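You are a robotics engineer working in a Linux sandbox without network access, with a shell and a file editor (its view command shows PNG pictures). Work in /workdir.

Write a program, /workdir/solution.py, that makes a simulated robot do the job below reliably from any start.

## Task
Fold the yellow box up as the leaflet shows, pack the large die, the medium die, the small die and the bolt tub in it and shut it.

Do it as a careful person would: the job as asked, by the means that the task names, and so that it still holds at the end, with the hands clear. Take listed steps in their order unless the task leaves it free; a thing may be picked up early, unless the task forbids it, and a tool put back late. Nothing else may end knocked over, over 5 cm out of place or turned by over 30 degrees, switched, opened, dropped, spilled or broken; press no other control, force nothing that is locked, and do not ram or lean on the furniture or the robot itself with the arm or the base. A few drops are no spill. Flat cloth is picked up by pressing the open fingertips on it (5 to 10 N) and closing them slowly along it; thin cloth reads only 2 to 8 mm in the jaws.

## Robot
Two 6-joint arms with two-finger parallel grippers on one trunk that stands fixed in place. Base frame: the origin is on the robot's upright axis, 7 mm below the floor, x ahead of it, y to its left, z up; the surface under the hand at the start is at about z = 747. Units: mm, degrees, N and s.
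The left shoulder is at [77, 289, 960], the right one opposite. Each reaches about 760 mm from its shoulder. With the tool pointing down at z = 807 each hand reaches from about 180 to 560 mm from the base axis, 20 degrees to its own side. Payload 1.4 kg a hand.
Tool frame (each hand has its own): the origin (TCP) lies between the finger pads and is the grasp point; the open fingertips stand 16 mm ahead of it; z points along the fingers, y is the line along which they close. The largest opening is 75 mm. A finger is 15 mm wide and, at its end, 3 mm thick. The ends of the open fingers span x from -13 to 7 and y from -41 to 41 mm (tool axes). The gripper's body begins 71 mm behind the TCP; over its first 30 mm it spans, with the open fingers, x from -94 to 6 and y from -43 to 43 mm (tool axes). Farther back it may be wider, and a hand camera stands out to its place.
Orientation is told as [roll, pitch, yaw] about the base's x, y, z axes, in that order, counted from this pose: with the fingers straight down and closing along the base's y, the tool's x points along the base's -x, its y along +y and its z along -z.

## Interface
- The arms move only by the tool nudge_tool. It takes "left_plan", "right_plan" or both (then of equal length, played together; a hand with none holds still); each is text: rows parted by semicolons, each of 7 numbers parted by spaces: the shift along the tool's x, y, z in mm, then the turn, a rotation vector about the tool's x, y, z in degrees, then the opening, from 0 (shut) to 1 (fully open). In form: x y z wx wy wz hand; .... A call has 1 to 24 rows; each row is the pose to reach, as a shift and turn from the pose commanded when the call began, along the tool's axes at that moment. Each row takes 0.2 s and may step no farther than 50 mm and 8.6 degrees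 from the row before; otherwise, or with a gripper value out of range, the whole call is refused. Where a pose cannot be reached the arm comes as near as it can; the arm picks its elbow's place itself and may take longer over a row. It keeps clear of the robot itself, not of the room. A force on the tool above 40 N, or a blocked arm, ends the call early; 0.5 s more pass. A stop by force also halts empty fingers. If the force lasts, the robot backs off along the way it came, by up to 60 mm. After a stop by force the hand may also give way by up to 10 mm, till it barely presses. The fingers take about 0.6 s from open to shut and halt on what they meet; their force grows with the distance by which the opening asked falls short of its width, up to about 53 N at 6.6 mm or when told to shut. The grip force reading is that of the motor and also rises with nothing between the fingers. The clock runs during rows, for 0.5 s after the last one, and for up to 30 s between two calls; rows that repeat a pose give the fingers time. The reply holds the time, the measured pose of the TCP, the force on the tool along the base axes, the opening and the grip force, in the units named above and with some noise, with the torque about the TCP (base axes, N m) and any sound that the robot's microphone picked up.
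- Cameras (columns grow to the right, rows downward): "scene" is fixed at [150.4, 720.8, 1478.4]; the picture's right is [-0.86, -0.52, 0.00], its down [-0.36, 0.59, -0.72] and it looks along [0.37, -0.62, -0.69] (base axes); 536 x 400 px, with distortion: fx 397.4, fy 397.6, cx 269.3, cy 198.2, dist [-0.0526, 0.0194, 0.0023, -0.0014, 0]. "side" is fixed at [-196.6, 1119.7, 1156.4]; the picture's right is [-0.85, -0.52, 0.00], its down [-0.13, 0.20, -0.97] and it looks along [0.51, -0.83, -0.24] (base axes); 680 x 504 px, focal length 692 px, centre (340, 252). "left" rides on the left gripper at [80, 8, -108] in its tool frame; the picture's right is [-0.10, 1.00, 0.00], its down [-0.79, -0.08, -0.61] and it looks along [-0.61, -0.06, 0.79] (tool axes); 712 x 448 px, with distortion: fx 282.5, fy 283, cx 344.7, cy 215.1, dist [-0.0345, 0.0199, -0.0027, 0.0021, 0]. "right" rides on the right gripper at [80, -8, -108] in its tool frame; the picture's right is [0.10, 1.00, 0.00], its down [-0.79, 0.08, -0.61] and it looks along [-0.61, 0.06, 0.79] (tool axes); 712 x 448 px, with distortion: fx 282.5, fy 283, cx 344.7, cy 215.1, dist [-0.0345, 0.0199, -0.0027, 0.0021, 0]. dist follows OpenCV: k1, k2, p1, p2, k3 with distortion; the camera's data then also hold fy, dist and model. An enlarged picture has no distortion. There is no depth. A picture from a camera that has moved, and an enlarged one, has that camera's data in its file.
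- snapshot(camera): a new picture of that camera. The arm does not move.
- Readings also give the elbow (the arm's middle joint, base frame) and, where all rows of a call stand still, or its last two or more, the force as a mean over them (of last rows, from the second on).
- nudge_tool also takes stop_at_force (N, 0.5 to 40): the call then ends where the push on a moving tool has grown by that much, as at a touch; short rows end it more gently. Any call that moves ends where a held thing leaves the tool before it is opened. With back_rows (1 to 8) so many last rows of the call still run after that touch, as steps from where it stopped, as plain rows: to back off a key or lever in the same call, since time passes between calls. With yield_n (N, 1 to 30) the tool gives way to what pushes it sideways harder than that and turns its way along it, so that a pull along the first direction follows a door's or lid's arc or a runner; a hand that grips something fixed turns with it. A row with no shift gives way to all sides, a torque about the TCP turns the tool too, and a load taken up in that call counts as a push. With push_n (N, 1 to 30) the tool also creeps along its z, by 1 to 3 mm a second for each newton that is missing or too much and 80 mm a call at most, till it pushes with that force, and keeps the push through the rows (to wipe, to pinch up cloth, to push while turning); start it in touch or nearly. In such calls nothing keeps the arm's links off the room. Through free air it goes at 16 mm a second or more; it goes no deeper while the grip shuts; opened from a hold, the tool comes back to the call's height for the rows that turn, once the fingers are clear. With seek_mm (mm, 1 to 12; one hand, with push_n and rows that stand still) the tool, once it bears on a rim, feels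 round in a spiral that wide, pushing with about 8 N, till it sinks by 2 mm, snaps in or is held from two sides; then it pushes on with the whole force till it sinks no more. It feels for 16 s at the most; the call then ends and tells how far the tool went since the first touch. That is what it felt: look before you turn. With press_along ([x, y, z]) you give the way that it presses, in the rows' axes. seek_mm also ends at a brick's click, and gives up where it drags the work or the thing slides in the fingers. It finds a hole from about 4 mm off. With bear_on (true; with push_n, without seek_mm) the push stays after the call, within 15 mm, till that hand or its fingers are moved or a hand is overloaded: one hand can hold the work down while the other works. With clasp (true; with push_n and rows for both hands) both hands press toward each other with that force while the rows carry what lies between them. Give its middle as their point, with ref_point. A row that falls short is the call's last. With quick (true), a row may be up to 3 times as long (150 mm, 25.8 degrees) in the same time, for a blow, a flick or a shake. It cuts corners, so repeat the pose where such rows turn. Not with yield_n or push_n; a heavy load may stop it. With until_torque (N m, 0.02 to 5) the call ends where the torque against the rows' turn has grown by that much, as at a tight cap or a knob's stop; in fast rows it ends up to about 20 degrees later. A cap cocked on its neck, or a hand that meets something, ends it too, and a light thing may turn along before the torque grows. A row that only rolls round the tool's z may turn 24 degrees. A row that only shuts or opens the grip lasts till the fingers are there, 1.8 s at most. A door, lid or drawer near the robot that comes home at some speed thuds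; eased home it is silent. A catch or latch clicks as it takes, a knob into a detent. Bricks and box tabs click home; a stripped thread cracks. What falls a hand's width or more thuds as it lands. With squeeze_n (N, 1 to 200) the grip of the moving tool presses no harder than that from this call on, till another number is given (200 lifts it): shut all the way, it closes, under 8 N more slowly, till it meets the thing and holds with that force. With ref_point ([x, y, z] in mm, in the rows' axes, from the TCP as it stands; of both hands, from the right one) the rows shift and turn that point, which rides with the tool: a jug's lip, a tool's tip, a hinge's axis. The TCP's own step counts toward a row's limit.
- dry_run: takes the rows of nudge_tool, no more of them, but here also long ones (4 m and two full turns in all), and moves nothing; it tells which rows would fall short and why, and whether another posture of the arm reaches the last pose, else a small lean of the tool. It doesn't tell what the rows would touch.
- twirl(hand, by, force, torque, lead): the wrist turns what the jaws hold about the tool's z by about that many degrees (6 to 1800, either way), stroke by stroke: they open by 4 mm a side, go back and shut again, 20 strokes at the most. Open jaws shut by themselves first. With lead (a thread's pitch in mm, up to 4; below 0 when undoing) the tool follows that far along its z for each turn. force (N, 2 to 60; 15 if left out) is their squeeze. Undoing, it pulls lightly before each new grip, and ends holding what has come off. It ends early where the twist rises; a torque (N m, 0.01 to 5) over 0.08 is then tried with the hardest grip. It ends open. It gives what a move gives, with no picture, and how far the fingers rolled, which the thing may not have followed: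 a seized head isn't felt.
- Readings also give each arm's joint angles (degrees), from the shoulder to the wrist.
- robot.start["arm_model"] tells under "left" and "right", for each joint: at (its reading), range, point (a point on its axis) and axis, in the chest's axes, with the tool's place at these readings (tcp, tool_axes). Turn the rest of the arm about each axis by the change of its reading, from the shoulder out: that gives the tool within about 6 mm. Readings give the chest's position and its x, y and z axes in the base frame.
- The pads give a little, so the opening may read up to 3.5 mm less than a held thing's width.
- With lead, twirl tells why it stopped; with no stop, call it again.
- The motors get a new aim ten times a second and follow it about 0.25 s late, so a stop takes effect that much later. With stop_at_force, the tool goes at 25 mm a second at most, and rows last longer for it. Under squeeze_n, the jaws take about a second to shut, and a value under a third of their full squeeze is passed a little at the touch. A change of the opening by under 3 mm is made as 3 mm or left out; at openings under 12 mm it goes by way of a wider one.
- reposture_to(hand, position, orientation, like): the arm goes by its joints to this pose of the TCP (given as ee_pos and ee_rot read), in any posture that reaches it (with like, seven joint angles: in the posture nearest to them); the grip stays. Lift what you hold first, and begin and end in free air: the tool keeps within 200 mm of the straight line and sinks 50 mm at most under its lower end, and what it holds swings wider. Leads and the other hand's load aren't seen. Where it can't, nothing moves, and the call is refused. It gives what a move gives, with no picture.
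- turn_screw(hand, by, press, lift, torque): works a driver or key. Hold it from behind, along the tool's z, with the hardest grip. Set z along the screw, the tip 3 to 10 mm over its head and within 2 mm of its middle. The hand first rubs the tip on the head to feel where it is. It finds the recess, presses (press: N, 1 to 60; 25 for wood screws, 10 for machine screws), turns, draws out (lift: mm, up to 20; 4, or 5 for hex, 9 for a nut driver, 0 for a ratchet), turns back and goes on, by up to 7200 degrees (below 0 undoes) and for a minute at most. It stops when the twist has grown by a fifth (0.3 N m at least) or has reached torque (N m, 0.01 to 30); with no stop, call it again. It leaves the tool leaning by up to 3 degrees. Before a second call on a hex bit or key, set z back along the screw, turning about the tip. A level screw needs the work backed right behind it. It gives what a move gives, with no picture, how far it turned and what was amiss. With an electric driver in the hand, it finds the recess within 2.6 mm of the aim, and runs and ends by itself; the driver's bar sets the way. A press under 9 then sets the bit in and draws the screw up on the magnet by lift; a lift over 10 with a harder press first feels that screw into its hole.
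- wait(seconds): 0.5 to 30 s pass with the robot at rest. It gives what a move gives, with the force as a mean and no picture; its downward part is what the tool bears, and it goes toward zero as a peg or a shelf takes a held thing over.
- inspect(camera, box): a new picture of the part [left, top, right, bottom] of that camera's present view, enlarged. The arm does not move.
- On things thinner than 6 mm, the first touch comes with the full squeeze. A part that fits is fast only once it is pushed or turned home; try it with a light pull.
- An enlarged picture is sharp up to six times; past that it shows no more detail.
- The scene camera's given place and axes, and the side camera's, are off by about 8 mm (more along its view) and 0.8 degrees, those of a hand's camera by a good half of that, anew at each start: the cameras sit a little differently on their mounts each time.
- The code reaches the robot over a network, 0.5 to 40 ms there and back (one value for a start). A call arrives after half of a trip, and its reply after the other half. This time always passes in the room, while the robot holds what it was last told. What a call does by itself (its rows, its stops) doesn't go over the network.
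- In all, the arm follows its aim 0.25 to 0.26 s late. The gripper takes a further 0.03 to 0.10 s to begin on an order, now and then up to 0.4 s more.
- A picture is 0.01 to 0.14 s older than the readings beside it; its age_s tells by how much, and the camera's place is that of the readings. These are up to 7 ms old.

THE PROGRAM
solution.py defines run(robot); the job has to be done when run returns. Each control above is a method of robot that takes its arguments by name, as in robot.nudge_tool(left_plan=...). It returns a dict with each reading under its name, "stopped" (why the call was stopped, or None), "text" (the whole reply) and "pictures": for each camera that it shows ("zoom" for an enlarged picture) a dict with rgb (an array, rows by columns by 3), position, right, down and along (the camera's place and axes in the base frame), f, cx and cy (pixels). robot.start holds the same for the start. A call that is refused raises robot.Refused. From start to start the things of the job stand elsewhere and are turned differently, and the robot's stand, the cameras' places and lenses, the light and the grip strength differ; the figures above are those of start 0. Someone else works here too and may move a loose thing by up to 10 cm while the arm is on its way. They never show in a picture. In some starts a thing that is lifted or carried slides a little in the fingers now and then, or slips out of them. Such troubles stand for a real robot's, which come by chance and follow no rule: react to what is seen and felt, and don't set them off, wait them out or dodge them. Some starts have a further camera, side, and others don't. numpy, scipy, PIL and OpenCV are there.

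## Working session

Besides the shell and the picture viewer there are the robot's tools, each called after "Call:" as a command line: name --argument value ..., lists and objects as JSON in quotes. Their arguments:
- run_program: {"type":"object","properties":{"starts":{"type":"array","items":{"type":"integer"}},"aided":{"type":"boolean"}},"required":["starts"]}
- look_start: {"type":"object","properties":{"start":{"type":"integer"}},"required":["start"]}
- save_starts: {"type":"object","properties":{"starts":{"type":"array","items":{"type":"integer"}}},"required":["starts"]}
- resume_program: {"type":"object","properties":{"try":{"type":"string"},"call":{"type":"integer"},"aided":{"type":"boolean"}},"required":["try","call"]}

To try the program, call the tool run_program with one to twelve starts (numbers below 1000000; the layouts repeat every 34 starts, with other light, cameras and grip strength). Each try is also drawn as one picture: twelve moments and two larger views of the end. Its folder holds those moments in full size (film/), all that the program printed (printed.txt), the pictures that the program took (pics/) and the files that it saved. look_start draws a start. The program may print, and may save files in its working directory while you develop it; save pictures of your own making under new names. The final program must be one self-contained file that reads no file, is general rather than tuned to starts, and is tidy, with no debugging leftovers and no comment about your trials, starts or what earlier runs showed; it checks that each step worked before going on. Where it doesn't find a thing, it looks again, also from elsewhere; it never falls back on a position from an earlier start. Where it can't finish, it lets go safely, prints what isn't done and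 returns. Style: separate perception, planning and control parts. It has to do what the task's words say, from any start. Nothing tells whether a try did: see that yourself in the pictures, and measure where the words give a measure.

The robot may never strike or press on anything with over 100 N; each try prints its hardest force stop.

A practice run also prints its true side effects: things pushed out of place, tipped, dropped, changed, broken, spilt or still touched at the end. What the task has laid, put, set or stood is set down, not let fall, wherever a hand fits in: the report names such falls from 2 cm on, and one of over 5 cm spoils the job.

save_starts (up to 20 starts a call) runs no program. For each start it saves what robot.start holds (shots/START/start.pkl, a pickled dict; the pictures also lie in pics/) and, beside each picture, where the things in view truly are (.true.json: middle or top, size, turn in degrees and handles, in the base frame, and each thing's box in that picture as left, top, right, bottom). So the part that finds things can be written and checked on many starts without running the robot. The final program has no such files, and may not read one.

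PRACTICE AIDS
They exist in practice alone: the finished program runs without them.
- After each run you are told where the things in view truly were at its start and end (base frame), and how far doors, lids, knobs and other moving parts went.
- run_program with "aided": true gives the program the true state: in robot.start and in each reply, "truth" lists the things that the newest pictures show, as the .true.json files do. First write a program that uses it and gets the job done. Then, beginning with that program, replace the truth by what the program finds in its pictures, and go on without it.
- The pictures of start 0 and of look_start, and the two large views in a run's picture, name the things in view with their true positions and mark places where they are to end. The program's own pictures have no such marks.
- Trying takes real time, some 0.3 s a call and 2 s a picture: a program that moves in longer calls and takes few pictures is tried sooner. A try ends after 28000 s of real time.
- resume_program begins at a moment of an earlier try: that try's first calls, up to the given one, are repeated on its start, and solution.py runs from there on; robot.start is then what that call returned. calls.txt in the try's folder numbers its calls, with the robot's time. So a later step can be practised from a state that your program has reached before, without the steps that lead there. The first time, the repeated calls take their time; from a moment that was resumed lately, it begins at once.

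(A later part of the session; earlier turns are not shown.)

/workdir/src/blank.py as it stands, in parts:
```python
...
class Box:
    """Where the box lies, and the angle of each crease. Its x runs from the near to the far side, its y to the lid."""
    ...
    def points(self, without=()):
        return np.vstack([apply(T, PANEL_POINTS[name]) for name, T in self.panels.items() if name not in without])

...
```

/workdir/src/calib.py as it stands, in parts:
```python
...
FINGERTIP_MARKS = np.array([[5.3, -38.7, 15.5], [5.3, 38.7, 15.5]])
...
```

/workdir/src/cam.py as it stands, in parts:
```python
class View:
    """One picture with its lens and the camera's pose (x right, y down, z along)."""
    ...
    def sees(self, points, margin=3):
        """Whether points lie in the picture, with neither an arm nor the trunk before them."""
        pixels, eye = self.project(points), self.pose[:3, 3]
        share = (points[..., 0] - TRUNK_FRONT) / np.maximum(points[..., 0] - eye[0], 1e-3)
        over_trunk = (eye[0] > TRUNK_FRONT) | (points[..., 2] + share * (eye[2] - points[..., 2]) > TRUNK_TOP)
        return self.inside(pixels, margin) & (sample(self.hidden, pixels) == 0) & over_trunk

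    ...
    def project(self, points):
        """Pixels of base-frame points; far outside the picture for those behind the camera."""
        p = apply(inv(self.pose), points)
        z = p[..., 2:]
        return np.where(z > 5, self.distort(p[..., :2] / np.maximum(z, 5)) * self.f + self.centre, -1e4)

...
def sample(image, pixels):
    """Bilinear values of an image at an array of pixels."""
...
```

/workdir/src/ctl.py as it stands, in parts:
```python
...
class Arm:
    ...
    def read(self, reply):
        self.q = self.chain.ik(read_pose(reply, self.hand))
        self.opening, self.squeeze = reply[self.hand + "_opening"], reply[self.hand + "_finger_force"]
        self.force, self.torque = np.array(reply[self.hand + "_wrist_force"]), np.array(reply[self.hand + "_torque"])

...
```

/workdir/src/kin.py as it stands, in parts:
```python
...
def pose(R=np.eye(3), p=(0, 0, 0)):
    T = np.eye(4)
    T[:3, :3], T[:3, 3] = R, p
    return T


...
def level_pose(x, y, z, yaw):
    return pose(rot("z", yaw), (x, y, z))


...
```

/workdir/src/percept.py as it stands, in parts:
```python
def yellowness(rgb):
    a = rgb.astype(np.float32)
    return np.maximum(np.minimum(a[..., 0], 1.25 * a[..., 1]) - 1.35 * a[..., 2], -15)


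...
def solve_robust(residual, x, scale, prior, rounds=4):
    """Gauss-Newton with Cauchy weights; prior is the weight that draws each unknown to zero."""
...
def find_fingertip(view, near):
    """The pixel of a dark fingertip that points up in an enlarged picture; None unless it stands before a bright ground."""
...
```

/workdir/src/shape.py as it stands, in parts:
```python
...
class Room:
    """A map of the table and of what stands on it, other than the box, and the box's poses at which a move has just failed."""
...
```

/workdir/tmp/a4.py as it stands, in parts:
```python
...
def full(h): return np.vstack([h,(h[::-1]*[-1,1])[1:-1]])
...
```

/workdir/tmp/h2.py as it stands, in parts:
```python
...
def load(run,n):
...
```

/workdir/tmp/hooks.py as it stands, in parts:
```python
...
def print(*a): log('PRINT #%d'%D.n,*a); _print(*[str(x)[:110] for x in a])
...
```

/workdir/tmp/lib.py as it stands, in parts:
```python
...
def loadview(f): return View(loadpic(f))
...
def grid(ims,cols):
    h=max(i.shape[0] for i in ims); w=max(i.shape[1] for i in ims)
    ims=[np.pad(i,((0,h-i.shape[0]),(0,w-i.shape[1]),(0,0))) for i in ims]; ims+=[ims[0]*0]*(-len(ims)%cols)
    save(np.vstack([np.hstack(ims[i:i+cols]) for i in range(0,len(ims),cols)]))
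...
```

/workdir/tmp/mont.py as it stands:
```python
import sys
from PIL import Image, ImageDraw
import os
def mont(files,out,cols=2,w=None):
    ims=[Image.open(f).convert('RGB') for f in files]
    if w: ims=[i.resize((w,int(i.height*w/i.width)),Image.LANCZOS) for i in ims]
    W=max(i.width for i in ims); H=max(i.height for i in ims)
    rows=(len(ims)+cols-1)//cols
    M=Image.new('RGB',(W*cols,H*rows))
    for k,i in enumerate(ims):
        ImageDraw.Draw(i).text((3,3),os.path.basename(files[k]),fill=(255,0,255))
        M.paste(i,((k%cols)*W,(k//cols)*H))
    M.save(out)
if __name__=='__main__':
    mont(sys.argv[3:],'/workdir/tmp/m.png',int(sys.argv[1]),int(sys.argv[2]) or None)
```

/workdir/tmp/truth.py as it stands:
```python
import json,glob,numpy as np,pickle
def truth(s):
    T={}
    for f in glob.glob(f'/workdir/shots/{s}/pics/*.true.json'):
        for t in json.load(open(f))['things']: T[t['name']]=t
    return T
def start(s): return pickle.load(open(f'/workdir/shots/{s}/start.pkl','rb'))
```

View /workdir/tmp/m.png

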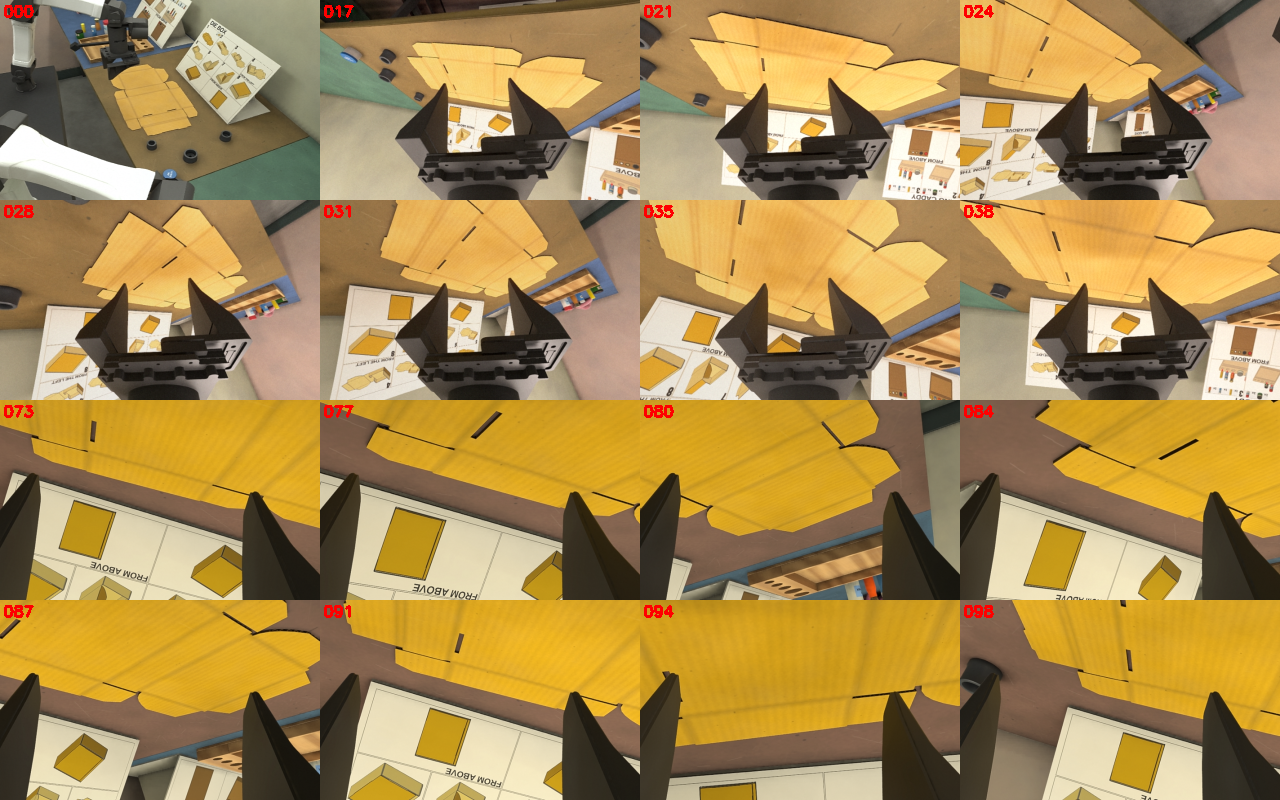

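```bash
cd /workdir && cat > tmp/t.py <<'E'
exec(open('/workdir/tmp/lib.py').read())
v=loadview('runs/148_start102/pics/028_left.png'); Y=yellowness(v.smooth)
for p in ((380,100),(150,80),(560,130),(330,60)): print(v.smooth[p[1],p[0]],Y[p[1],p[0]])
v=loadview('runs/148_start102/pics/000_scene.png'); Y=yellowness(v.smooth)
for p in ((250,200),(400,300),(260,320)): print('scene',v.smooth[p[1],p[0]],Y[p[1],p[0]])
d=pickle.load(open('runs/148_start112/dev.pkl','rb'))
C=d['calls']; 
for f in sorted(glob.glob('runs/148_start112/pics/*_zoom.png'))[-8:]:
    v=loadview(f); print(f[-12:],v.rgb.shape,v.f,v.centre,[find_fingertip(v,np.array(p)) for p in ((90,200),(600,240))])
print(json.load(open('runs/148_start112/pics/000_right.json')))
print(json.load(open('runs/148_start112/pics/000_left.json')))
print([ (c[2].get('right_opening')) for c in C[-12:]])
E
python tmp/t.py; grep -n "yellowness" src/*.py | cut -c1-170; grep -n "stated_mount" src/*.py | cut -c1-200
```

```text
[237.4 178.4  83.1] 110.77463
[154.8 118.9  72.8] 50.304802
[154.8 119.   75.7] 46.537437
[239.3 186.6  93.6] 106.961494
scene [218.5 173.7  81.8] 106.59702
scene [124.9 106.   68.1] 32.995956
scene [136.4 116.8  79.6] 28.935692
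080_zoom.png (449, 712, 3) [867.5 867.5] [355.6 231. ] [array([ 71.9, 163.5]), array([567.1, 205.5])]
084_zoom.png (449, 712, 3) [867.5 867.5] [355.6 231. ] [array([ 72.3, 163.5]), array([566.4, 205.5])]
087_zoom.png (449, 712, 3) [867.5 867.5] [355.6 231. ] [array([ 71.9, 163.5]), array([566.4, 206.5])]
091_zoom.png (449, 712, 3) [867.5 867.5] [355.6 231. ] [array([ 72.1, 163.5]), array([566.4, 205.5])]
094_zoom.png (449, 712, 3) [867.5 867.5] [355.6 231. ] [array([ 59.1, 160.5]), array([567. , 205.5])]
098_zoom.png (449, 712, 3) [867.5 867.5] [355.6 231. ] [None, array([566.4, 205.5])]
101_zoom.png (449, 712, 3) [867.5 867.5] [355.6 231. ] [array([ 72.3, 164.5]), array([566.3, 205.5])]
105_zoom.png (449, 712, 3) [867.5 867.5] [355.6 231. ] [array([ 71.9, 163.5]), array([566.7, 205.5])]
{'position': [149.2, -505.1, 1105.9], 'right': [-0.0832, 0.9966, 0.0006], 'down': [0.7917, 0.0658, 0.6075], 'along': [0.6054, 0.0509, -0.7943], 'f': 282.5, 'cx': 344.7, 'cy': 215.1, 'fy': 283.0, 'dist': [-0.0345, 0.0199, -0.0027, 0.0021, 0], 'model': 'radial', 'age_s': 0.022}
{'position': [238.2, 107.2, 1049.5], 'right': [0.1144, 0.9933, -0.0178], 'down': [0.7834, -0.0791, 0.6165], 'along': [0.6109, -0.0845, -0.7872], 'f': 282.5, 'cx': 344.7, 'cy': 215.1, 'fy': 283.0, 'dist': [-0.0345, 0.0199, -0.0027, 0.0021, 0], 'model': 'radial', 'age_s': 0.03}
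[75.0, None, None, 75.0, None, None, 75.0, 75.0, 75.0, 75.0, 75.0, 75.0]
src/items.py:51:            likeness *= (1 - blue) * (yellowness(inside) < 35) * (inside.min(-1) < 150)
src/percept.py:1:def yellowness(rgb):
src/percept.py:11:    seen = sample((yellowness(view.smooth) > 45).astype(np.float32), pixels)
src/table.py:15:    tints = tint(colours[(yellowness(colours) < 45) & (colours[:, 0] > 1.12 * colours[:, 2]) & (colours[:, 2] < 165)])
src/track.py:49:        drop = yellowness(inner) - yellowness(outer)
src/track.py:50:        shading = 0.8 * np.abs(inner[..., 1] - outer[..., 1]) * (np.minimum(yellowness(inner), yellowness(outer)) > 35)
src/track.py:116:    masks = [cv2.GaussianBlur((yellowness(view.smooth) > 45).astype(np.float32), (0, 0), 2) for view in views]
src/bench.py:20:        arm.q = arm.chain.ik(view.pose @ inv(arm.stated_mount))
src/ctl.py:31:        self.mount = self.stated_mount = inv(read_pose(start, hand)) @ View(start["pictures"][hand]).pose
```

```bash
cd /workdir && cat src/table.py src/items.py; cat tmp/h2.py | head -30; cat tmp/rm.py; ls runs | sed 's/.*_start//' | sort -un | tr '\n' ' '; ls -d runs/14[0-8]* | wc -l
```

```text
LEAFLET_HEIGHT, CLUTTER_HEIGHT = 300.0, 45.0


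def tint(colours):
    """Two hue measures and the brightness of colours, each in units of what a table top varies by."""
    logs = np.log(colours + 6)
    return np.stack([logs[..., 0] - logs[..., 1], logs[..., 1] - logs[..., 2], logs.mean(-1)], -1) / [0.035, 0.045, 0.25]


def table_tint(view, box):
    """The commonest tint round the box, or None if the view shows too little of that."""
    cells = np.dstack([Room.CELLS, np.full(Room.CELLS.shape[:2], box.pose[2, 3])])[::2, ::2].reshape(-1, 3)
    away = cKDTree(box.points()[::3, :2]).query(cells[:, :2], distance_upper_bound=130)[0]
    colours = sample(view.smooth, view.project(cells[(away > 15) & (away < 120) & view.sees(cells)]))
    tints = tint(colours[(yellowness(colours) < 45) & (colours[:, 0] > 1.12 * colours[:, 2]) & (colours[:, 2] < 165)])
    if len(tints) < 30:
        return None
    alike = np.linalg.norm(tints[:, None] - tints, axis=-1) < 2
    return tints[alike[alike.sum(1).argmax()]].mean(0)


def disc(radius):
    size = 2 * int(radius / Room.CELL) + 1
    return cv2.getStructuringElement(cv2.MORPH_ELLIPSE, (size, size))


def morphed(mask, operation, radius):
    return cv2.morphologyEx(mask.astype(np.uint8), operation, disc(radius)) > 0


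def hull_of(mask):
    hull = np.zeros(mask.shape, np.uint8)
    if mask.any():
        cv2.fillConvexPoly(hull, cv2.convexHull(np.argwhere(mask)[:, ::-1].astype(np.int32)), 1)
    return hull > 0


def table_edge(evidence, middle, heading):
    """Where the evidence for table drops most on the way from its middle: by how much, and the cells on this side of it."""
    bins = np.clip((Room.CELLS - middle) @ [cosd(heading), sind(heading)] / Room.CELL, 0, 150).astype(int)
    drops = np.convolve(np.bincount(bins.ravel(), evidence.ravel(), 151)[1:-1], [-1, -2, -3, -4, 4, 3, 2, 1], "valid")
    return drops.max(), bins < drops.argmax() + 5


def within_corner(evidence, middle):
    """The cells inside the table's near edge and its right edge, which meet squarely."""
    corners = ([table_edge(evidence, middle, heading + turn) for heading in (180, -90)] for turn in range(-30, 60))
    near, right = max(corners, key=lambda edges: edges[0][0] + edges[1][0])
    return near[1] & right[1]


def map_room(views, box):
    """Maps the table round the flat blank. What shows pale is a leaflet, and past the table's sides clutter may stand."""
    level = box.pose[2, 3]
    cells = np.dstack([Room.CELLS, np.full(Room.CELLS.shape[:2], level)])
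    blank = cKDTree(box.points()[:, :2]).query(Room.CELLS, distance_upper_bound=30)[0]
    bare, pale, other = (np.zeros(blank.shape, int) for _ in range(3))
    for view in views:
        usual = table_tint(view, box)
        if usual is None:
            continue
        colours, seen = sample(view.smooth, view.project(cells)), view.sees(cells)
        unlike = cv2.blur(tint(colours) - usual, (2, 2))
        like = morphed(seen & (np.linalg.norm(unlike, axis=-1) < 2.8), cv2.MORPH_OPEN, 7)
        bare += like
        pale += morphed(seen & (unlike[..., 2] > 1.8) & (colours.min(-1) > 0.68 * colours.max(-1)), cv2.MORPH_OPEN, 7)
        other += seen & ~like
    labels = cv2.connectedComponents(((bare > 0) | (blank < 12)).astype(np.uint8), connectivity=4)[1]
    bare = (bare > 0) & (labels == labels[np.unravel_index(blank.argmin(), blank.shape)]) & (3 * bare >= other)
    table = hull_of(morphed(bare, cv2.MORPH_OPEN, 13) | (np.linalg.norm(Room.CELLS - box.pose[:2, 3], axis=-1) < 60))
    sheets = morphed(morphed(pale > 0, cv2.MORPH_CLOSE, 50) & ~bare & (blank > 8), cv2.MORPH_OPEN, 32)
    evidence = np.where(bare, 1.0, -1.0 * (other > 0)) * (blank > 8) * ~sheets
    corner = within_corner(evidence, box.pose[:2, 3])
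    table &= corner
    fixtures = np.minimum(3 * Room.CELL * distance_transform_edt(morphed(sheets & corner, cv2.MORPH_OPEN, 32)), LEAFLET_HEIGHT)
    clutter = ~morphed(table, cv2.MORPH_DILATE, 30) & (blank > 25) & (apply(inv(box.pose), cells)[..., 1] > 250)
    return Room(level, table, np.maximum(fixtures, clutter * CLUTTER_HEIGHT))
ITEM_PROFILES = {"large die": ((23, 0), (23, 11), (20.7, 33)), "medium die": ((19.5, 0), (19.5, 10), (17.2, 30)),
                 "small die": ((17, 0), (17, 10), (14.7, 28)), "bolt tub": ((19, 0), (20, 24), (20, 31))}
BORES = {"large die": 16.4, "medium die": 12.9, "small die": 10.3}
ITEM_SEEN = 0.5


class Item:
    """A round thing to pack: rings of (radius, height) give its shape, and its place is the middle of its foot."""

    def __init__(self, name):
        self.name, self.profile, self.place = name, np.array(ITEM_PROFILES[name], float), None
        self.radius, self.height = self.profile.max(0)
        self.lidded, self.ring = name not in BORES, BORES.get(name, 17.0)
        self.weight = 0.5 if self.lidded else self.radius ** 2 * self.height / 8000
        self.shifts, self.failures = 0, []

    def outline(self, places, eye):
        """Points round its outline at each of these places, as seen from the eye, and their outward normals."""
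        sight = unit(places + [0, 0, self.height / 2] - eye)[:, None]
        side, turns = unit(np.cross(sight, [0, 0, 1])), np.arange(9, 360, 18)[:, None]
        normals = side * cosd(turns) + np.cross(side, sight) * sind(turns)
        level = normals * [1, 1, 0]
        rings = self.profile[(np.stack([np.linalg.norm(level, axis=-1), normals[..., 2]], -1) @ self.profile.T).argmax(-1)]
        return places[:, None] + unit(level) * rings[..., :1] + [0, 0, 1] * rings[..., 1:], normals


def glow(colours):
    """How warm and bright colours are: the table and the card have more of it than the things to pack."""
    logs = np.log(colours + 10)
    return (logs[..., 0] - logs[..., 2]) / 0.3 + logs.mean(-1) / 0.5


def item_scores(item, places, views, box, slack):
    """For each place: how much (up to 1) the views look like the item within slack (mm) of it, and how sharp its outline is."""
    sums, weights = np.zeros((2, len(places))), np.full(len(places), 1.0)
    frames = np.array(list(box.panels.values()))
    for view in views:
        eye, near = view.pose[:3, 3], view.sees(places + [0, 0, item.height])
        points, normals = item.outline(places[near], eye)
        grain = np.maximum(np.linalg.norm(places[near] - eye, axis=1) / view.f[0], 0.6)[:, None]
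        inside, inner, outer, outside = (sample(view.smooth, view.project(points + normals * step[..., None]))
                                         for step in (-slack - grain, -0.8 * grain, 0.8 * grain, slack + grain))
        tops, outward = places[near, None] + [0, 0, item.height], unit(normals * [1, 1, 0])
        rim, middle = (sample(view.smooth, view.project(tops + outward * (item.ring + s * (0.6 + 0.6 * grain[..., None])))) for s in (1, -1))
        bore = np.log((rim + 10) / (middle + 10)).mean(-1) * (not item.lidded)
        blue = (middle[..., 2] > 1.35 * middle[..., 0] + 25).mean(1, keepdims=True)
        if item.lidded:
            likeness = np.tanh(np.linalg.norm(outside - inside, axis=-1) / 40) * np.minimum(2 * blue, 1)
        else:
            likeness = 0.75 * np.tanh(glow(outside) - glow(inside)) + 0.25 * np.tanh(5 * bore)
            likeness *= (1 - blue) * (yellowness(inside) < 35) * (inside.min(-1) < 150)
        sharpness = np.tanh(np.linalg.norm(np.log((outer + 10) / (inner + 10)), axis=-1)) + 2 * np.tanh(bore)
        uncovered = card_met(frames, eye, (points - slack * normals).reshape(-1, 3)).min(1).reshape(-1, points.shape[1]) > -3
        shown = view.sees(points + slack * normals) & uncovered
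        sums[:, near] += (np.array([likeness, sharpness]) * shown / grain).sum(-1)
        weights[near] += ((0.2 + 0.8 * shown) * shown.any(1, keepdims=True) / grain).sum(1)
    return sums / weights


def square(reach, step):
    return np.array(list(product(np.arange(-reach, reach + 0.1, step), np.arange(-reach, reach + 0.1, step), [0])))


def pinpoint(item, near, views, box):
    """The place near a guess at which the views show the item best, with its likeness and sharpness there."""
    for offsets, weights in ((square(12, 3), (1, 0.5)), (square(3, 1), (0.3, 1)), (square(1, 0.5), (0.3, 1))):
        scores = item_scores(item, near + offsets, views, box, 2.5)
        best = (weights @ scores).argmax()
        near = near + offsets[best]
    return near, *scores[:, best]


def sight(item, view, box):
    """Where a hand's camera sees an item, and its likeness there. Its size tells the range, whatever the hand's true height."""
    place = pinpoint(item, pinpoint(item, item.place, [view], box)[0], [view], box)[0]
    away = unit(place + [0, 0, item.height / 2] - view.pose[:3, 3])
    offsets = (square(2, 0.5) + np.arange(-16, 17, 2)[:, None, None] * away).reshape(-1, 3)
    likeness, sharpness = item_scores(item, place + offsets, [view], box, 2.5)
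    best = (0.3 * likeness + sharpness - (offsets[:, 2] / 16) ** 2).argmax()
    return place + offsets[best], likeness[best]


def find_items(items, places, views, box):
    """Looks for the items among these places, and tells those of a kind apart by size; gives the places of those found."""
    found = {}
    for kind in filter(None, ([item for item in items if item.lidded == lidded] for lidded in (False, True))):
        scores, fits = item_scores(kind[len(kind) // 2], places, views, box, 4.5)[0], []
        while scores.max(initial=0) > 0.6 * ITEM_SEEN and len(fits) < len(kind) + 3:
            fits.append([pinpoint(item, places[scores.argmax()], views, box) for item in kind])
            scores[np.linalg.norm(places - places[scores.argmax()], axis=1) < 36] = 0
        kept = []
        for fit in sorted(fits, key=lambda fit: -max(likeness for _, likeness, _ in fit)):
            apart = all(np.linalg.norm(fit[0][0] - other[0][0]) > 30 for other in kept)
            if apart and len(kept) < len(kind) and max(likeness for _, likeness, _ in fit) > ITEM_SEEN:
                kept.append(fit)
        sharpness = np.array([[each[2] for each in fit] for fit in kept]).reshape(-1, len(kind))
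        found.update({kind[i]: kept[k][i][0] for k, i in zip(*linear_sum_assignment(-sharpness))})
    return found
"""h2.py RUN call: loads a checkpoint as bench b (offline)"""
exec(open('/workdir/tmp/lib.py').read()); import zlib,time
def load(run,n):
    d=pickle.load(open(glob.glob(f'/workdir/runs/{run}/dev.pkl')[0],'rb')); S=pickle.loads(zlib.decompress(d['states'][n])); st=S['start']
    for p in st['pictures'].values(): p['rgb']=np.zeros(p['rgb'],np.uint8)
    b=Bench(type('R',(),dict(start=st)))
    for a,x in zip(b.rig.arms,S['arms']): x.pop('chain'); a.__dict__.update(x)
    b.room=Room(*S['room'][0]); b.room.items=[Item(n) for n in ITEM_PROFILES]
    for i,x in zip(b.room.items,S['room'][1]): i.place=x['place']
    b.box=Box(*S['box']); b.rests=S['rests']; b.eyes.corrections=S['corr']; return b,d
"""rm.py RUN...: room maps, recomputed"""
__name__='x'; exec(open('/workdir/tmp/tt.py').read()); ims=[]
for r in sorted(sum((glob.glob('/workdir/runs/'+a+'*') for a in sys.argv[1:]),[])):
    records(r); o=[o for o in DEV[r]['obs'] if 'survey' in o][-1]; V=views_of(r,o,'survey'); room=map_room(V,Box(o['pose'])); v=[v for v in V if v.width==536][0]
    cells=np.dstack([Room.CELLS,np.full(Room.CELLS.shape[:2],room.level)]); im=np.clip(sample(v.smooth,v.project(cells))*1.5*v.sees(cells)[...,None],0,255).astype(np.uint8)
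    im[(room.inset>0)&(room.inset<7)]=(0,255,0); f=room.field[...,0]; im[(f>0)&(f<6)]=(255,0,0); ims.append(cv2.resize(im[::-1,::-1],None,fx=1.15,fy=1.15))
grid(ims,4)
0 2 7 10 21 26 35 37 40 44 48 52 61 64 68 70 72 73 74 75 76 77 78 79 80 81 82 83 84 85 86 87 88 89 90 91 92 93 94 95 96 97 98 99 100 101 102 103 104 105 106 107 108 109 110 111 112 113 120 147 36
```

Call:
save_starts --starts '[500,501,502,503,504,505,506,507,508,509,510,511,512,513,514,515,516,517,518,519]'

```text
shots/500: start.pkl, pics/000_scene.true.json, pics/000_right.true.json, pics/000_left.true.json, pics/000_side.true.json
shots/501: start.pkl, pics/000_scene.true.json, pics/000_right.true.json, pics/000_left.true.json, pics/000_side.true.json
shots/502: start.pkl, pics/000_scene.true.json, pics/000_right.true.json, pics/000_left.true.json, pics/000_side.true.json
shots/503: start.pkl, pics/000_scene.true.json, pics/000_right.true.json, pics/000_left.true.json, pics/000_side.true.json
shots/504: start.pkl, pics/000_scene.true.json, pics/000_right.true.json, pics/000_left.true.json, pics/000_side.true.json
shots/505: start.pkl, pics/000_scene.true.json, pics/000_right.true.json, pics/000_left.true.json, pics/000_side.true.json
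shots/506: start.pkl, pics/000_scene.true.json, pics/000_right.true.json, pics/000_left.true.json, pics/000_side.true.json
shots/507: start.pkl, pics/000_scene.true.json, pics/000_right.true.json, pics/000_left.true.json, pics/000_side.true.json
shots/508: start.pkl, pics/000_scene.true.json, pics/000_right.true.json, pics/000_left.true.json, pics/000_side.true.json
shots/509: start.pkl, pics/000_scene.true.json, pics/000_right.true.json, pics/000_left.true.json, pics/000_side.true.json
shots/510: start.pkl, pics/000_scene.true.json, pics/000_right.true.json, pics/000_left.true.json, pics/000_side.true.json
shots/511: start.pkl, pics/000_scene.true.json, pics/000_right.true.json, pics/000_left.true.json, pics/000_side.true.json
shots/512: start.pkl, pics/000_scene.true.json, pics/000_right.true.json, pics/000_left.true.json, pics/000_side.true.json
shots/513: start.pkl, pics/000_scene.true.json, pics/000_right.true.json, pics/000_left.true.json, pics/000_side.true.json
shots/514: start.pkl, pics/000_scene.true.json, pics/000_right.true.json, pics/000_left.true.json, pics/000_side.true.json
shots/515: start.pkl, pics/000_scene.true.json, pics/000_right.true.json, pics/000_left.true.json, pics/000_side.true.json
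shots/516: start.pkl, pics/000_scene.true.json, pics/000_right.true.json, pics/000_left.true.json, pics/000_side.true.json
shots/517: start.pkl, pics/000_scene.true.json, pics/000_right.true.json, pics/000_left.true.json, pics/000_side.true.json
shots/518: start.pkl, pics/000_scene.true.json, pics/000_right.true.json, pics/000_left.true.json, pics/000_side.true.json
shots/519: start.pkl, pics/000_scene.true.json, pics/000_right.true.json, pics/000_left.true.json, pics/000_side.true.json
```

```bash
cd /workdir && cat tmp/tt.py | head -30; cat tmp/truth.py; ls shots/500 shots/500/pics
```

```text
"""tt.py RUNGLOB...: offline tracker test on recorded observations"""
exec(open('/workdir/tmp/lib.py').read()); import zlib
def views_of(run,rec,key='views'):
    P=sorted(glob.glob(run+'/pics/*.png'),key=lambda f:int(os.path.basename(f).split('_')[0])); P=[p for p in P if not os.path.basename(p).startswith('000')]
    d=DEV[run]; tot=max(v['number'] or 0 for o in d['obs'] for v in o.get('views',[]))+1
    out=[]
    for v in rec[key]:
        w=loadview(P[v['number']+len(P)-sum(c[1] in('snapshot','inspect') for c in d['calls'])]); w.pose=v['pose'].copy(); w.spread=v['spread']; w.hidden=np.frombuffer(zlib.decompress(v['hidden']),w.hidden.dtype).reshape(w.hidden.shape).copy(); out.append(w)
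    return out
DEV={}; OFF={}; NOSIDE=int(os.environ.get('NOSIDE',0))
def records(run):
    DEV[run]=d=pickle.load(open(run+'/dev.pkl','rb')); R=[o for o in d['obs'] if 'true_folds' in o]
    for OFF[run] in range(8):
        try: [views_of(run,o) for o in R[:3]]; break
        except ValueError: pass
    return R
if __name__=='__main__':
  for run in sorted(sum((glob.glob('/workdir/runs/'+a+'*') for a in sys.argv[1:]),[])):
    R=records(run); t0=time.time(); out=[]
    for o in R:
        V=views_of(run,o); b=track_box(Box(o['pose'],o['folds']),V:=V[:len(V)-NOSIDE],o['loose']); t=Box(b.pose,o['true_folds']).folds
        if m:=[n for n in o['loose'] if is_missing(b,V,n)]: out.append(f"#{o['n']} MISSING {m}")
        bad=[f'{n} {t[m]:.0f}/{b.folds[m]:.0f}' for n in NAMES[1:] if n!='top' and n in o['fresh'] and abs(t[m:='roll' if n=='inner' else n]-b.folds[m])>7]
        if 'yellow box' in o['fresh'] and gap(b.pose,o['true_pose'])[0]>4: bad.append('POSE %.0f'%gap(b.pose,o['true_pose'])[0])
        if bad: out.append(f"#{o['n']} "+' '.join(bad))
    print(run[14:],len(R),'%.1fs'%((time.time()-t0)/len(R)),'; '.join(out))
import json,glob,numpy as np,pickle
def truth(s):
    T={}
    for f in glob.glob(f'/workdir/shots/{s}/pics/*.true.json'):
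        for t in json.load(open(f))['things']: T[t['name']]=t
    return T
def start(s): return pickle.load(open(f'/workdir/shots/{s}/start.pkl','rb'))
shots/500:
pics
start.pkl

shots/500/pics:
000_left.json
000_left.png
000_left.true.json
000_right.json
000_right.png
000_right.true.json
000_scene.json
000_scene.png
000_scene.true.json
000_side.json
000_side.png
000_side.true.json
```

```bash
cd /workdir && cat > tmp/cs.py <<'E'
"""colour statistics of card and table per camera"""
exec(open('/workdir/tmp/lib.py').read())
rows=[]
for s in sorted(int(x) for x in os.listdir('shots')):
    T=truth(s); st=start(s); b=T['yellow box']; box=Box(level_pose(*b['centre'][:2],b['centre'][2]-1,b['yaw']))
    cells=np.dstack([Room.CELLS,np.full(Room.CELLS.shape[:2],box.pose[2,3])]).reshape(-1,3)
    away=cKDTree(box.points()[:,:2]).query(cells[:,:2])[0]
    for c,p in st['pictures'].items():
        v=View(p); P=box.points(); P=P[v.sees(P)]; R=cells[(away>25)&(away<60)&v.sees(cells)]
        if len(P)<300 or len(R)<100: continue
        a=sample(v.smooth,v.project(P)); a=a[yellowness(a)>=np.percentile(yellowness(a),50)]; t=sample(v.smooth,v.project(R))
        card=np.median(a,0); tab=np.median(t,0)
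        rows.append((s,c,*card,*tab,yellowness(card),yellowness(tab),np.percentile(yellowness(v.smooth),99)))
A=np.array([r[2:] for r in rows]); print(len(A)); print(np.percentile(A,[0,2,10,50,90,98,100],axis=0))
for k,sg in ((6,1),(7,-1)):
    print(); 
    for i in np.argsort(sg*A[:,k])[:8]: print(rows[i][:2],A[i])
E
python tmp/cs.py
```

```text
215
[[135.1 101.4  18.4  64.2  50.9  29.6  59.8 -15.   63.2]
 [186.2 156.6  30.9  78.3  63.9  48.2  94.7  -7.7  99.2]
 [197.7 166.   39.8  92.7  74.1  56.1 108.    1.  111.5]
 [231.9 190.6  62.1 115.4  91.7  70.7 136.8  15.9 140.5]
 [254.  216.6  91.9 147.2 113.7  89.2 174.9  31.2 180.3]
 [254.5 237.2 103.2 169.1 129.8 112.4 197.   40.6 198.7]
 [254.7 254.7 143.1 196.9 174.  132.6 221.3  60.7 226.7]]

(510, 'scene') [185.5 219.9  93.1 107.8 111.9 121.4  59.8 -15.   63.2]
(17, 'left') [254.1 254.  143.1 196.9 174.  132.6  60.9  18.   81.5]
(515, 'scene') [202.5 187.8  92.   94.6  86.6  72.2  78.3  -2.9  80.3]
(8, 'scene') [206.1 173.9  83.  144.9 125.9 113.1  94.1  -7.8  99.9]
(30, 'side') [212.6 180.5  87.5 105.5  91.5  67.9  94.5  13.9  97.7]
(19, 'scene') [216.9 203.3  90.1 107.3 100.9  76.2  95.2   4.5  99. ]
(10, 'right') [135.1 101.4  21.6  70.7  50.9  29.6  97.5  23.6 100.3]
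(19, 'side') [248.  233.1 110.3 127.5 118.   78.6  99.   21.4 108.3]

(0, 'right') [251.4 185.8  40.1 183.5 125.   70.8 178.1  60.7 180.9]
(20, 'right') [247.6 199.9  91.5 143.4 113.4  71.  124.1  45.8 127.4]
(507, 'scene') [196.1 180.1  45.7 112.7  91.1  52.1 134.5  42.3 137.9]
(28, 'scene') [253.7 214.   55.3 150.6 118.2  78.6 179.1  41.7 181.2]
(507, 'side') [229.1 187.1  59.5 131.8  94.   56.9 148.8  40.7 150.3]
(20, 'left') [240.9 215.9  91.9 124.3 108.2  62.3 116.9  40.2 124.5]
(23, 'side') [220.8 178.4  75.9 142.2 106.8  70.1 118.4  39.  121.3]
(512, 'right') [238.5 191.8  73.5 142.  112.9  75.9 139.3  38.7 142.7]
```

```bash
cd /workdir && cat > tmp/t.py <<'E'
exec(open('/workdir/tmp/lib.py').read())
seen=set()
for r in sorted(glob.glob('runs/1[3-4]*'))[::-1]:
    s=r.split('start')[1]
    if s in seen or not os.path.exists(r+'/dev.pkl'): continue
    d=pickle.load(open(r+'/dev.pkl','rb'))
    if not d['calls'] or d['calls'][0][0]!=1: continue
    seen.add(s)
    P=sorted(glob.glob(r+'/pics/*.png'),key=lambda f:int(os.path.basename(f).split('_')[0])); P=[p for p in P if not os.path.basename(p).startswith('000')]
    out=[]
    for hand,sg in (('left',1),('right',-1)):
        pairs=[(a,b) for a,b in zip(P[:70],P[1:71]) if a.endswith('zoom.png') and b.endswith(hand+'.png') and abs(json.load(open(a[:-4]+'.json'))['position'][0]-json.load(open(b[:-4]+'.json'))['position'][0])<1][:7]
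        if not pairs: continue
        V=[loadview(a) for a,b in pairs]
        M=pose(Rotation.from_matrix(np.array([[-.1*sg,1,0],[-.79,-.08*sg,-.61],[-.61,-.06*sg,.79]]).T).as_matrix(),[80,8*sg,-108]); v=V[-1]; v.pose=M
        pred=v.project(FINGERTIP_MARKS)
        found=[[t for e in V if (t:=find_fingertip(e,p)) is not None] for p in pred]
        if not all(found): out.append(f'{hand} none {[len(f) for f in found]}'); continue
        tips=np.array([np.median(f,0) for f in found])
        def res(x): v.pose=pose(p=x)@M; return (v.project(FINGERTIP_MARKS)-tips).ravel()
        x,_=solve_robust(res,np.zeros(3),50.,np.full(3,.1))
        out.append(f'{hand} n{len(found[0])},{len(found[1])} off {np.round((tips-pred).ravel())} x {x} res {res(x)[1]:.1f}')
    print(s,' | '.join(out))
E
python tmp/t.py
```

```text
147 left n3,7 off [ -1. -19.  53. -25.] x [-9.9 -4.8 10.8] res -0.7 | right n4,6 off [ 0. 10. 23. 10.] x [-2.4 -1.6  6.7] res -0.4
112 left n4,6 off [30.  9. 35.  7.] x [ 0.8 -5.2  2. ] res -1.4 | right n1,1 off [-77.  28.  11.  47.] x [-7.3  5.2 22.8] res 6.7
111 left n6,7 off [-10. -10. -11.  -9.] x [-1.3  1.7 -1.2] res 0.2 | right n4,5 off [ 10. -38.  17. -37.] x [-6.2 -1.6 -1.8] res -0.0
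110 left n4,6 off [  8. -22.  -6. -19.] x [-0.4 -0.2 -5.9] res 0.8 | right n6,7 off [-30.  -4.   7.   0.] x [-5.5  2.3  8.8] res 0.8
109 left n5,7 off [-24.  19.  -6.  21.] x [-0.6  2.4  6.7] res 1.1 | right n6,6 off [-20. -12.  -0.  -8.] x [-4.   2.   3.9] res 1.4
108 left n6,6 off [13. 18. -9. 25.] x [ 6.7  0.3 -3.8] res 1.8 | right n7,4 off [  6. -16.  14. -18.] x [-3.6 -1.2  0.5] res -1.2
107 left n5,7 off [16.  8. 17.  8.] x [ 1.2 -2.7  1. ] res -0.5 | right n7,6 off [-1.  6.  1.  7.] x [ 0.5 -0.1  1.1] res 0.9
106 left n4,7 off [-9. 16. -0. 14.] x [0.4 0.8 3.8] res -1.3 | right n5,6 off [-18. -11. -10.   4.] x [-1.6  2.5  1.9] res 7.3
104 left n5,6 off [20. -3. 14. -4.] x [ 0.8 -2.8 -1.9] res -1.1 | right n5,6 off [18. -4. -2. -9.] x [ 2.4 -1.6 -6.4] res -1.3
102 left n7,7 off [ 24. -12.   7.  -8.] x [ 1.9 -2.5 -5.9] res 1.0
99 left n7,6 off [-21.  10. -21.  15.] x [1.1 3.6 1.5] res 2.0 | right n6,7 off [-13. -24. -29. -26.] x [-0.2  3.6 -7.3] res -0.2
98 left n2,7 off [5. 5. 6. 8.] x [ 0.8 -0.8  0.9] res 1.0 | right n5,6 off [-15. -11.  15.  -9.] x [-5.7  0.5  6.4] res -0.0
97 left n5,7 off [-41. -16. -34. -11.] x [-3.5  5.8  0.5] res 2.7 | right n6,7 off [28. 17. 19. 15.] x [ 3.2 -4.3 -0.8] res 0.0
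96 left n7,4 off [22. 24. -2. 30.] x [ 8.  -1.  -3.9] res 1.1 | right n6,6 off [15.  9. 43. 10.] x [-3.6 -4.2  8.1] res -0.2
120 left n6,7 off [-33. -30. -21. -32.] x [-6.4  3.8  0.3] res -0.3 | right n7,6 off [-7.  7. 13.  4.] x [-2.3 -0.3  5.4] res -1.8
113 left n4,7 off [ -3.  10. -28.  15.] x [ 5.6  3.3 -5.6] res 1.1 | right n5,7 off [ 23. -30.  10. -32.] x [-2.3 -2.5 -6.8] res -0.5
105 left n5,7 off [-13. -26.  -6. -28.] x [-4.9  1.1 -0.6] res -0.6 | right n7,6 off [-14. -21. -19. -24.] x [-1.8  3.  -3.8] res -1.2
103 left n6,7 off [-43.   7. -22.   6.] x [-3.2  4.9  6.3] res -0.0 | right n6,5 off [-20. -19. -19. -19.] x [-2.3  3.5 -1.7] res 0.1
101 left n4,6 off [ -9.  11. -24.  11.] x [ 3.5  3.1 -2.6] res -1.2 | right n7,6 off [-11.  -5.   3.  -4.] x [-2.8  0.9  3.3] res 0.2
100 left n5,6 off [-9. 21.  2. 23.] x [1.1 0.7 4.9] res 0.7 | right n7,6 off [-16.   4. -12.   3.] x [0.1 2.3 1.4] res -0.2
95 left n6,7 off [-2. -9. -1. -8.] x [-1.3  0.1 -0.6] res 0.3 | right n5,5 off [ -8. -15.  -5. -17.] x [-2.3  1.3 -1.1] res -0.9
94 left n5,7 off [  7. -13.  -4. -16.] x [-0.2 -0.3 -4.3] res -2.2 | right n7,7 off [ 10.  -2. -10.  -5.] x [ 2.9 -0.3 -6. ] res -0.3
93 left n6,6 off [-5. -3.  5. -2.] x [-1.8 -0.2  2.2] res 0.6 | right n7,7 off [ -4. -19.  -9. -18.] x [-1.6  1.3 -3.1] res 0.8
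92 left n5,7 off [  8.   8. -17.  10.] x [ 5.5  1.3 -6.3] res -0.7 | right n7,5 off [-13. -31. -19. -32.] x [-3.   3.  -4.8] res -0.3
91 left n6,7 off [-14. -11. -20.  -7.] x [-0.5  2.8 -2.6] res 1.5 | right n6,6 off [-23.  16.  29.  15.] x [-5.8  0.1 13.9] res -2.0
90 left n6,7 off [ 21. -35.  20. -34.] x [-3.9 -3.8 -3.9] res 0.6 | right n6,7 off [-24. -27.  18. -29.] x [-9.4  1.4  7.5] res -2.8
89 left n4,6 off [ 15.  15. -10.  20.] x [ 6.6  0.2 -5. ] res 0.8 | right n6,7 off [-39. -38.  30. -32.] x [-13.6   1.9  12.9] res -0.2
83 left n5,7 off [-10.  18.   4.  18.] x [0.  0.5 5.4] res -0.1 | right n5,6 off [ -6. -29.   5. -25.] x [-5.1  0.6  0.1] res 1.5
81 left n5,7 off [-27.  -3.  -3.  -6.] x [-4.6  1.9  5.8] res -0.8 | right n7,5 off [-17.  16.   1.  17.] x [-0.5  1.4  6.1] res 0.4
79 left n5,6 off [-17.  13.  41.   7.] x [-6.9 -2.4 14.5] res -1.1 | right n5,6 off [-16.  26.  -1.  26.] x [1.1 1.2 6.4] res 0.2
88 left n6,6 off [-44. -17. -31. -14.] x [-4.7  5.6  2. ] res 2.0 | right n6,6 off [-18. -23. -15. -27.] x [-3.2  3.1 -2.1] res -2.0
87 left n7,6 off [ 15. -14.  32. -13.] x [-3.9 -4.2  2.9] res 1.1 | right n7,6 off [ 8.  3. -4. -1.] x [ 2.1 -0.5 -3.3] res -1.0
86 left n4,7 off [15. -5.  5. -4.] x [ 1.4 -1.6 -3.5] res -0.3 | right n5,5 off [34.  8. 39.  7.] x [-0.6 -5.9  2.3] res -0.2
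85 left n6,5 off [-25.  -4. -11.  -8.] x [-3.3  2.6  3.2] res -1.7 | right n6,5 off [-17.  17.   1.  18.] x [-0.4  1.3  6.2] res 0.4
84 left n4,6 off [13. 18. -4. 23.] x [ 5.8 -0.2 -2.7] res 1.0 | right n6,6 off [-52. -30. -33. -28.] x [-5.7  7.4  1.8] res 0.1
82 left n5,7 off [-19. -35.  32. -39.] x [-11.6  -2.1   8.7] res 0.4 | right n6,5 off [  3. -19.   6. -18.] x [-2.9 -0.5 -1.1] res 0.5
74 left n5,6 off [  6. -22. -11. -17.] x [ 0.2  0.4 -6.8] res 1.7 | right n7,4 off [ 13. -22.  36. -16.] x [-6.3 -3.3  4.1] res 2.0
80 left n5,7 off [-19.   2.   1.   4.] x [-2.9  1.2  5.4] res 1.4 | right n6,5 off [-21. -16. -12. -21.] x [-3.4  3.   0.3] res -2.7
78 left n4,7 off [-31.  10.   1.   7.] x [-4.   2.   8.8] res -0.7 | right n6,7 off [ -9. -24. -10. -27.] x [-2.8  1.9 -3.2] res -1.4
77 left n5,4 off [ -9.  15. -22.  19.] x [ 4.1  3.  -1.7] res 0.8 | right n5,6 off [-24. -29.  -6. -27.] x [-6.   3.   1.7] res 0.2
76 left n4,6 off [ 28. -16.  46. -18.] x [-4.2 -6.3  2.7] res -0.4 | right n5,5 off [-10.  16. -17.  13.] x [ 3.3  2.  -0.5] res -0.5
75 left n7,7 off [  2. -19.  25. -18.] x [-5.5 -2.7  3.9] res 1.4 | right n5,5 off [-6. 14. 26. 15.] x [-3.2 -1.2  9.3] res -0.2
73 left n4,7 off [ 4.  0. -9. -3.] x [ 1.8  0.5 -3.6] res -2.5 | right n5,5 off [ -8.  18. -13.  14.] x [3.1 1.5 0.3] res -1.1
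72 left n4,7 off [ -6. -11.   6. -12.] x [-3.3 -0.3  1.9] res -0.2 | right n6,6 off [ -2.   4. -10.   3.] x [ 1.9  0.9 -1.9] res 0.3
70 left n4,7 off [-0. -2. 27. -5.] x [-4.3 -2.5  6.4] res -0.7 | right n5,6 off [ 8. 10. -7.  7.] x [ 3.7 -0.5 -3.3] res -0.3
68 left n7,7 off [ 17. -18.  31. -18.] x [-3.9 -4.2  1.6] res 0.5 | right n5,6 off [  7. -15.   6. -18.] x [-2.1 -0.9 -1.9] res -1.3
64 left n6,7 off [-12.  -9. -19.  -8.] x [-0.3  2.6 -2.6] res -0.0 | right n6,7 off [-30.  -3.   1.   2.] x [-4.6  2.7  7.7] res 1.5
61 left n7,7 off [-44. -35. -28. -36.] x [-7.6  5.1  0.8] res 0.4 | right n7,6 off [30.  4. 42.  3.] x [-2.2 -5.7  3.7] res -0.6
52 left n3,6 off [2. 6. 6. 5.] x [ 0.1 -0.7  1.6] res -0.8 | right n5,5 off [  5. -16.  10. -17.] x [-3.1 -0.9 -0.3] res -0.6
48 left n6,5 off [-11. -25.  22. -26.] x [-8.  -1.6  5.8] res 1.0 | right n4,4 off [-17.  -8.  -5.  -6.] x [-2.6  2.   2.3] res 0.8
40 left n6,7 off [-25.   0. -13.   1.] x [-2.1  2.9  3.1] res 0.6 | right n6,6 off [-29. -13. -18. -14.] x [-3.   4.1  1.4] res -0.8
37 left n6,7 off [ -2. -31.   8. -29.] x [-5.3 -1.  -0.4] res 1.6 | right n6,5 off [22.  9. 33.  6.] x [-1.4 -4.4  3.9] res -1.5
```

```bash
cd /workdir && cat > tmp/t.py <<'E'
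exec(open('/workdir/tmp/lib.py').read())
ims=[]
for s,c in ((510,'scene'),(515,'scene'),(507,'scene'),(8,'scene'),(17,'left'),(0,'right'),(510,'left'),(510,'side')):
    im=cv2.resize(start(s)['pictures'][c]['rgb'],(320,230),interpolation=cv2.INTER_AREA); cv2.putText(im,f'{s} {c}',(3,16),0,.5,(255,0,0),2); ims.append(im)
grid(ims,4)
E
python tmp/t.py
```

```text
(no output)
```

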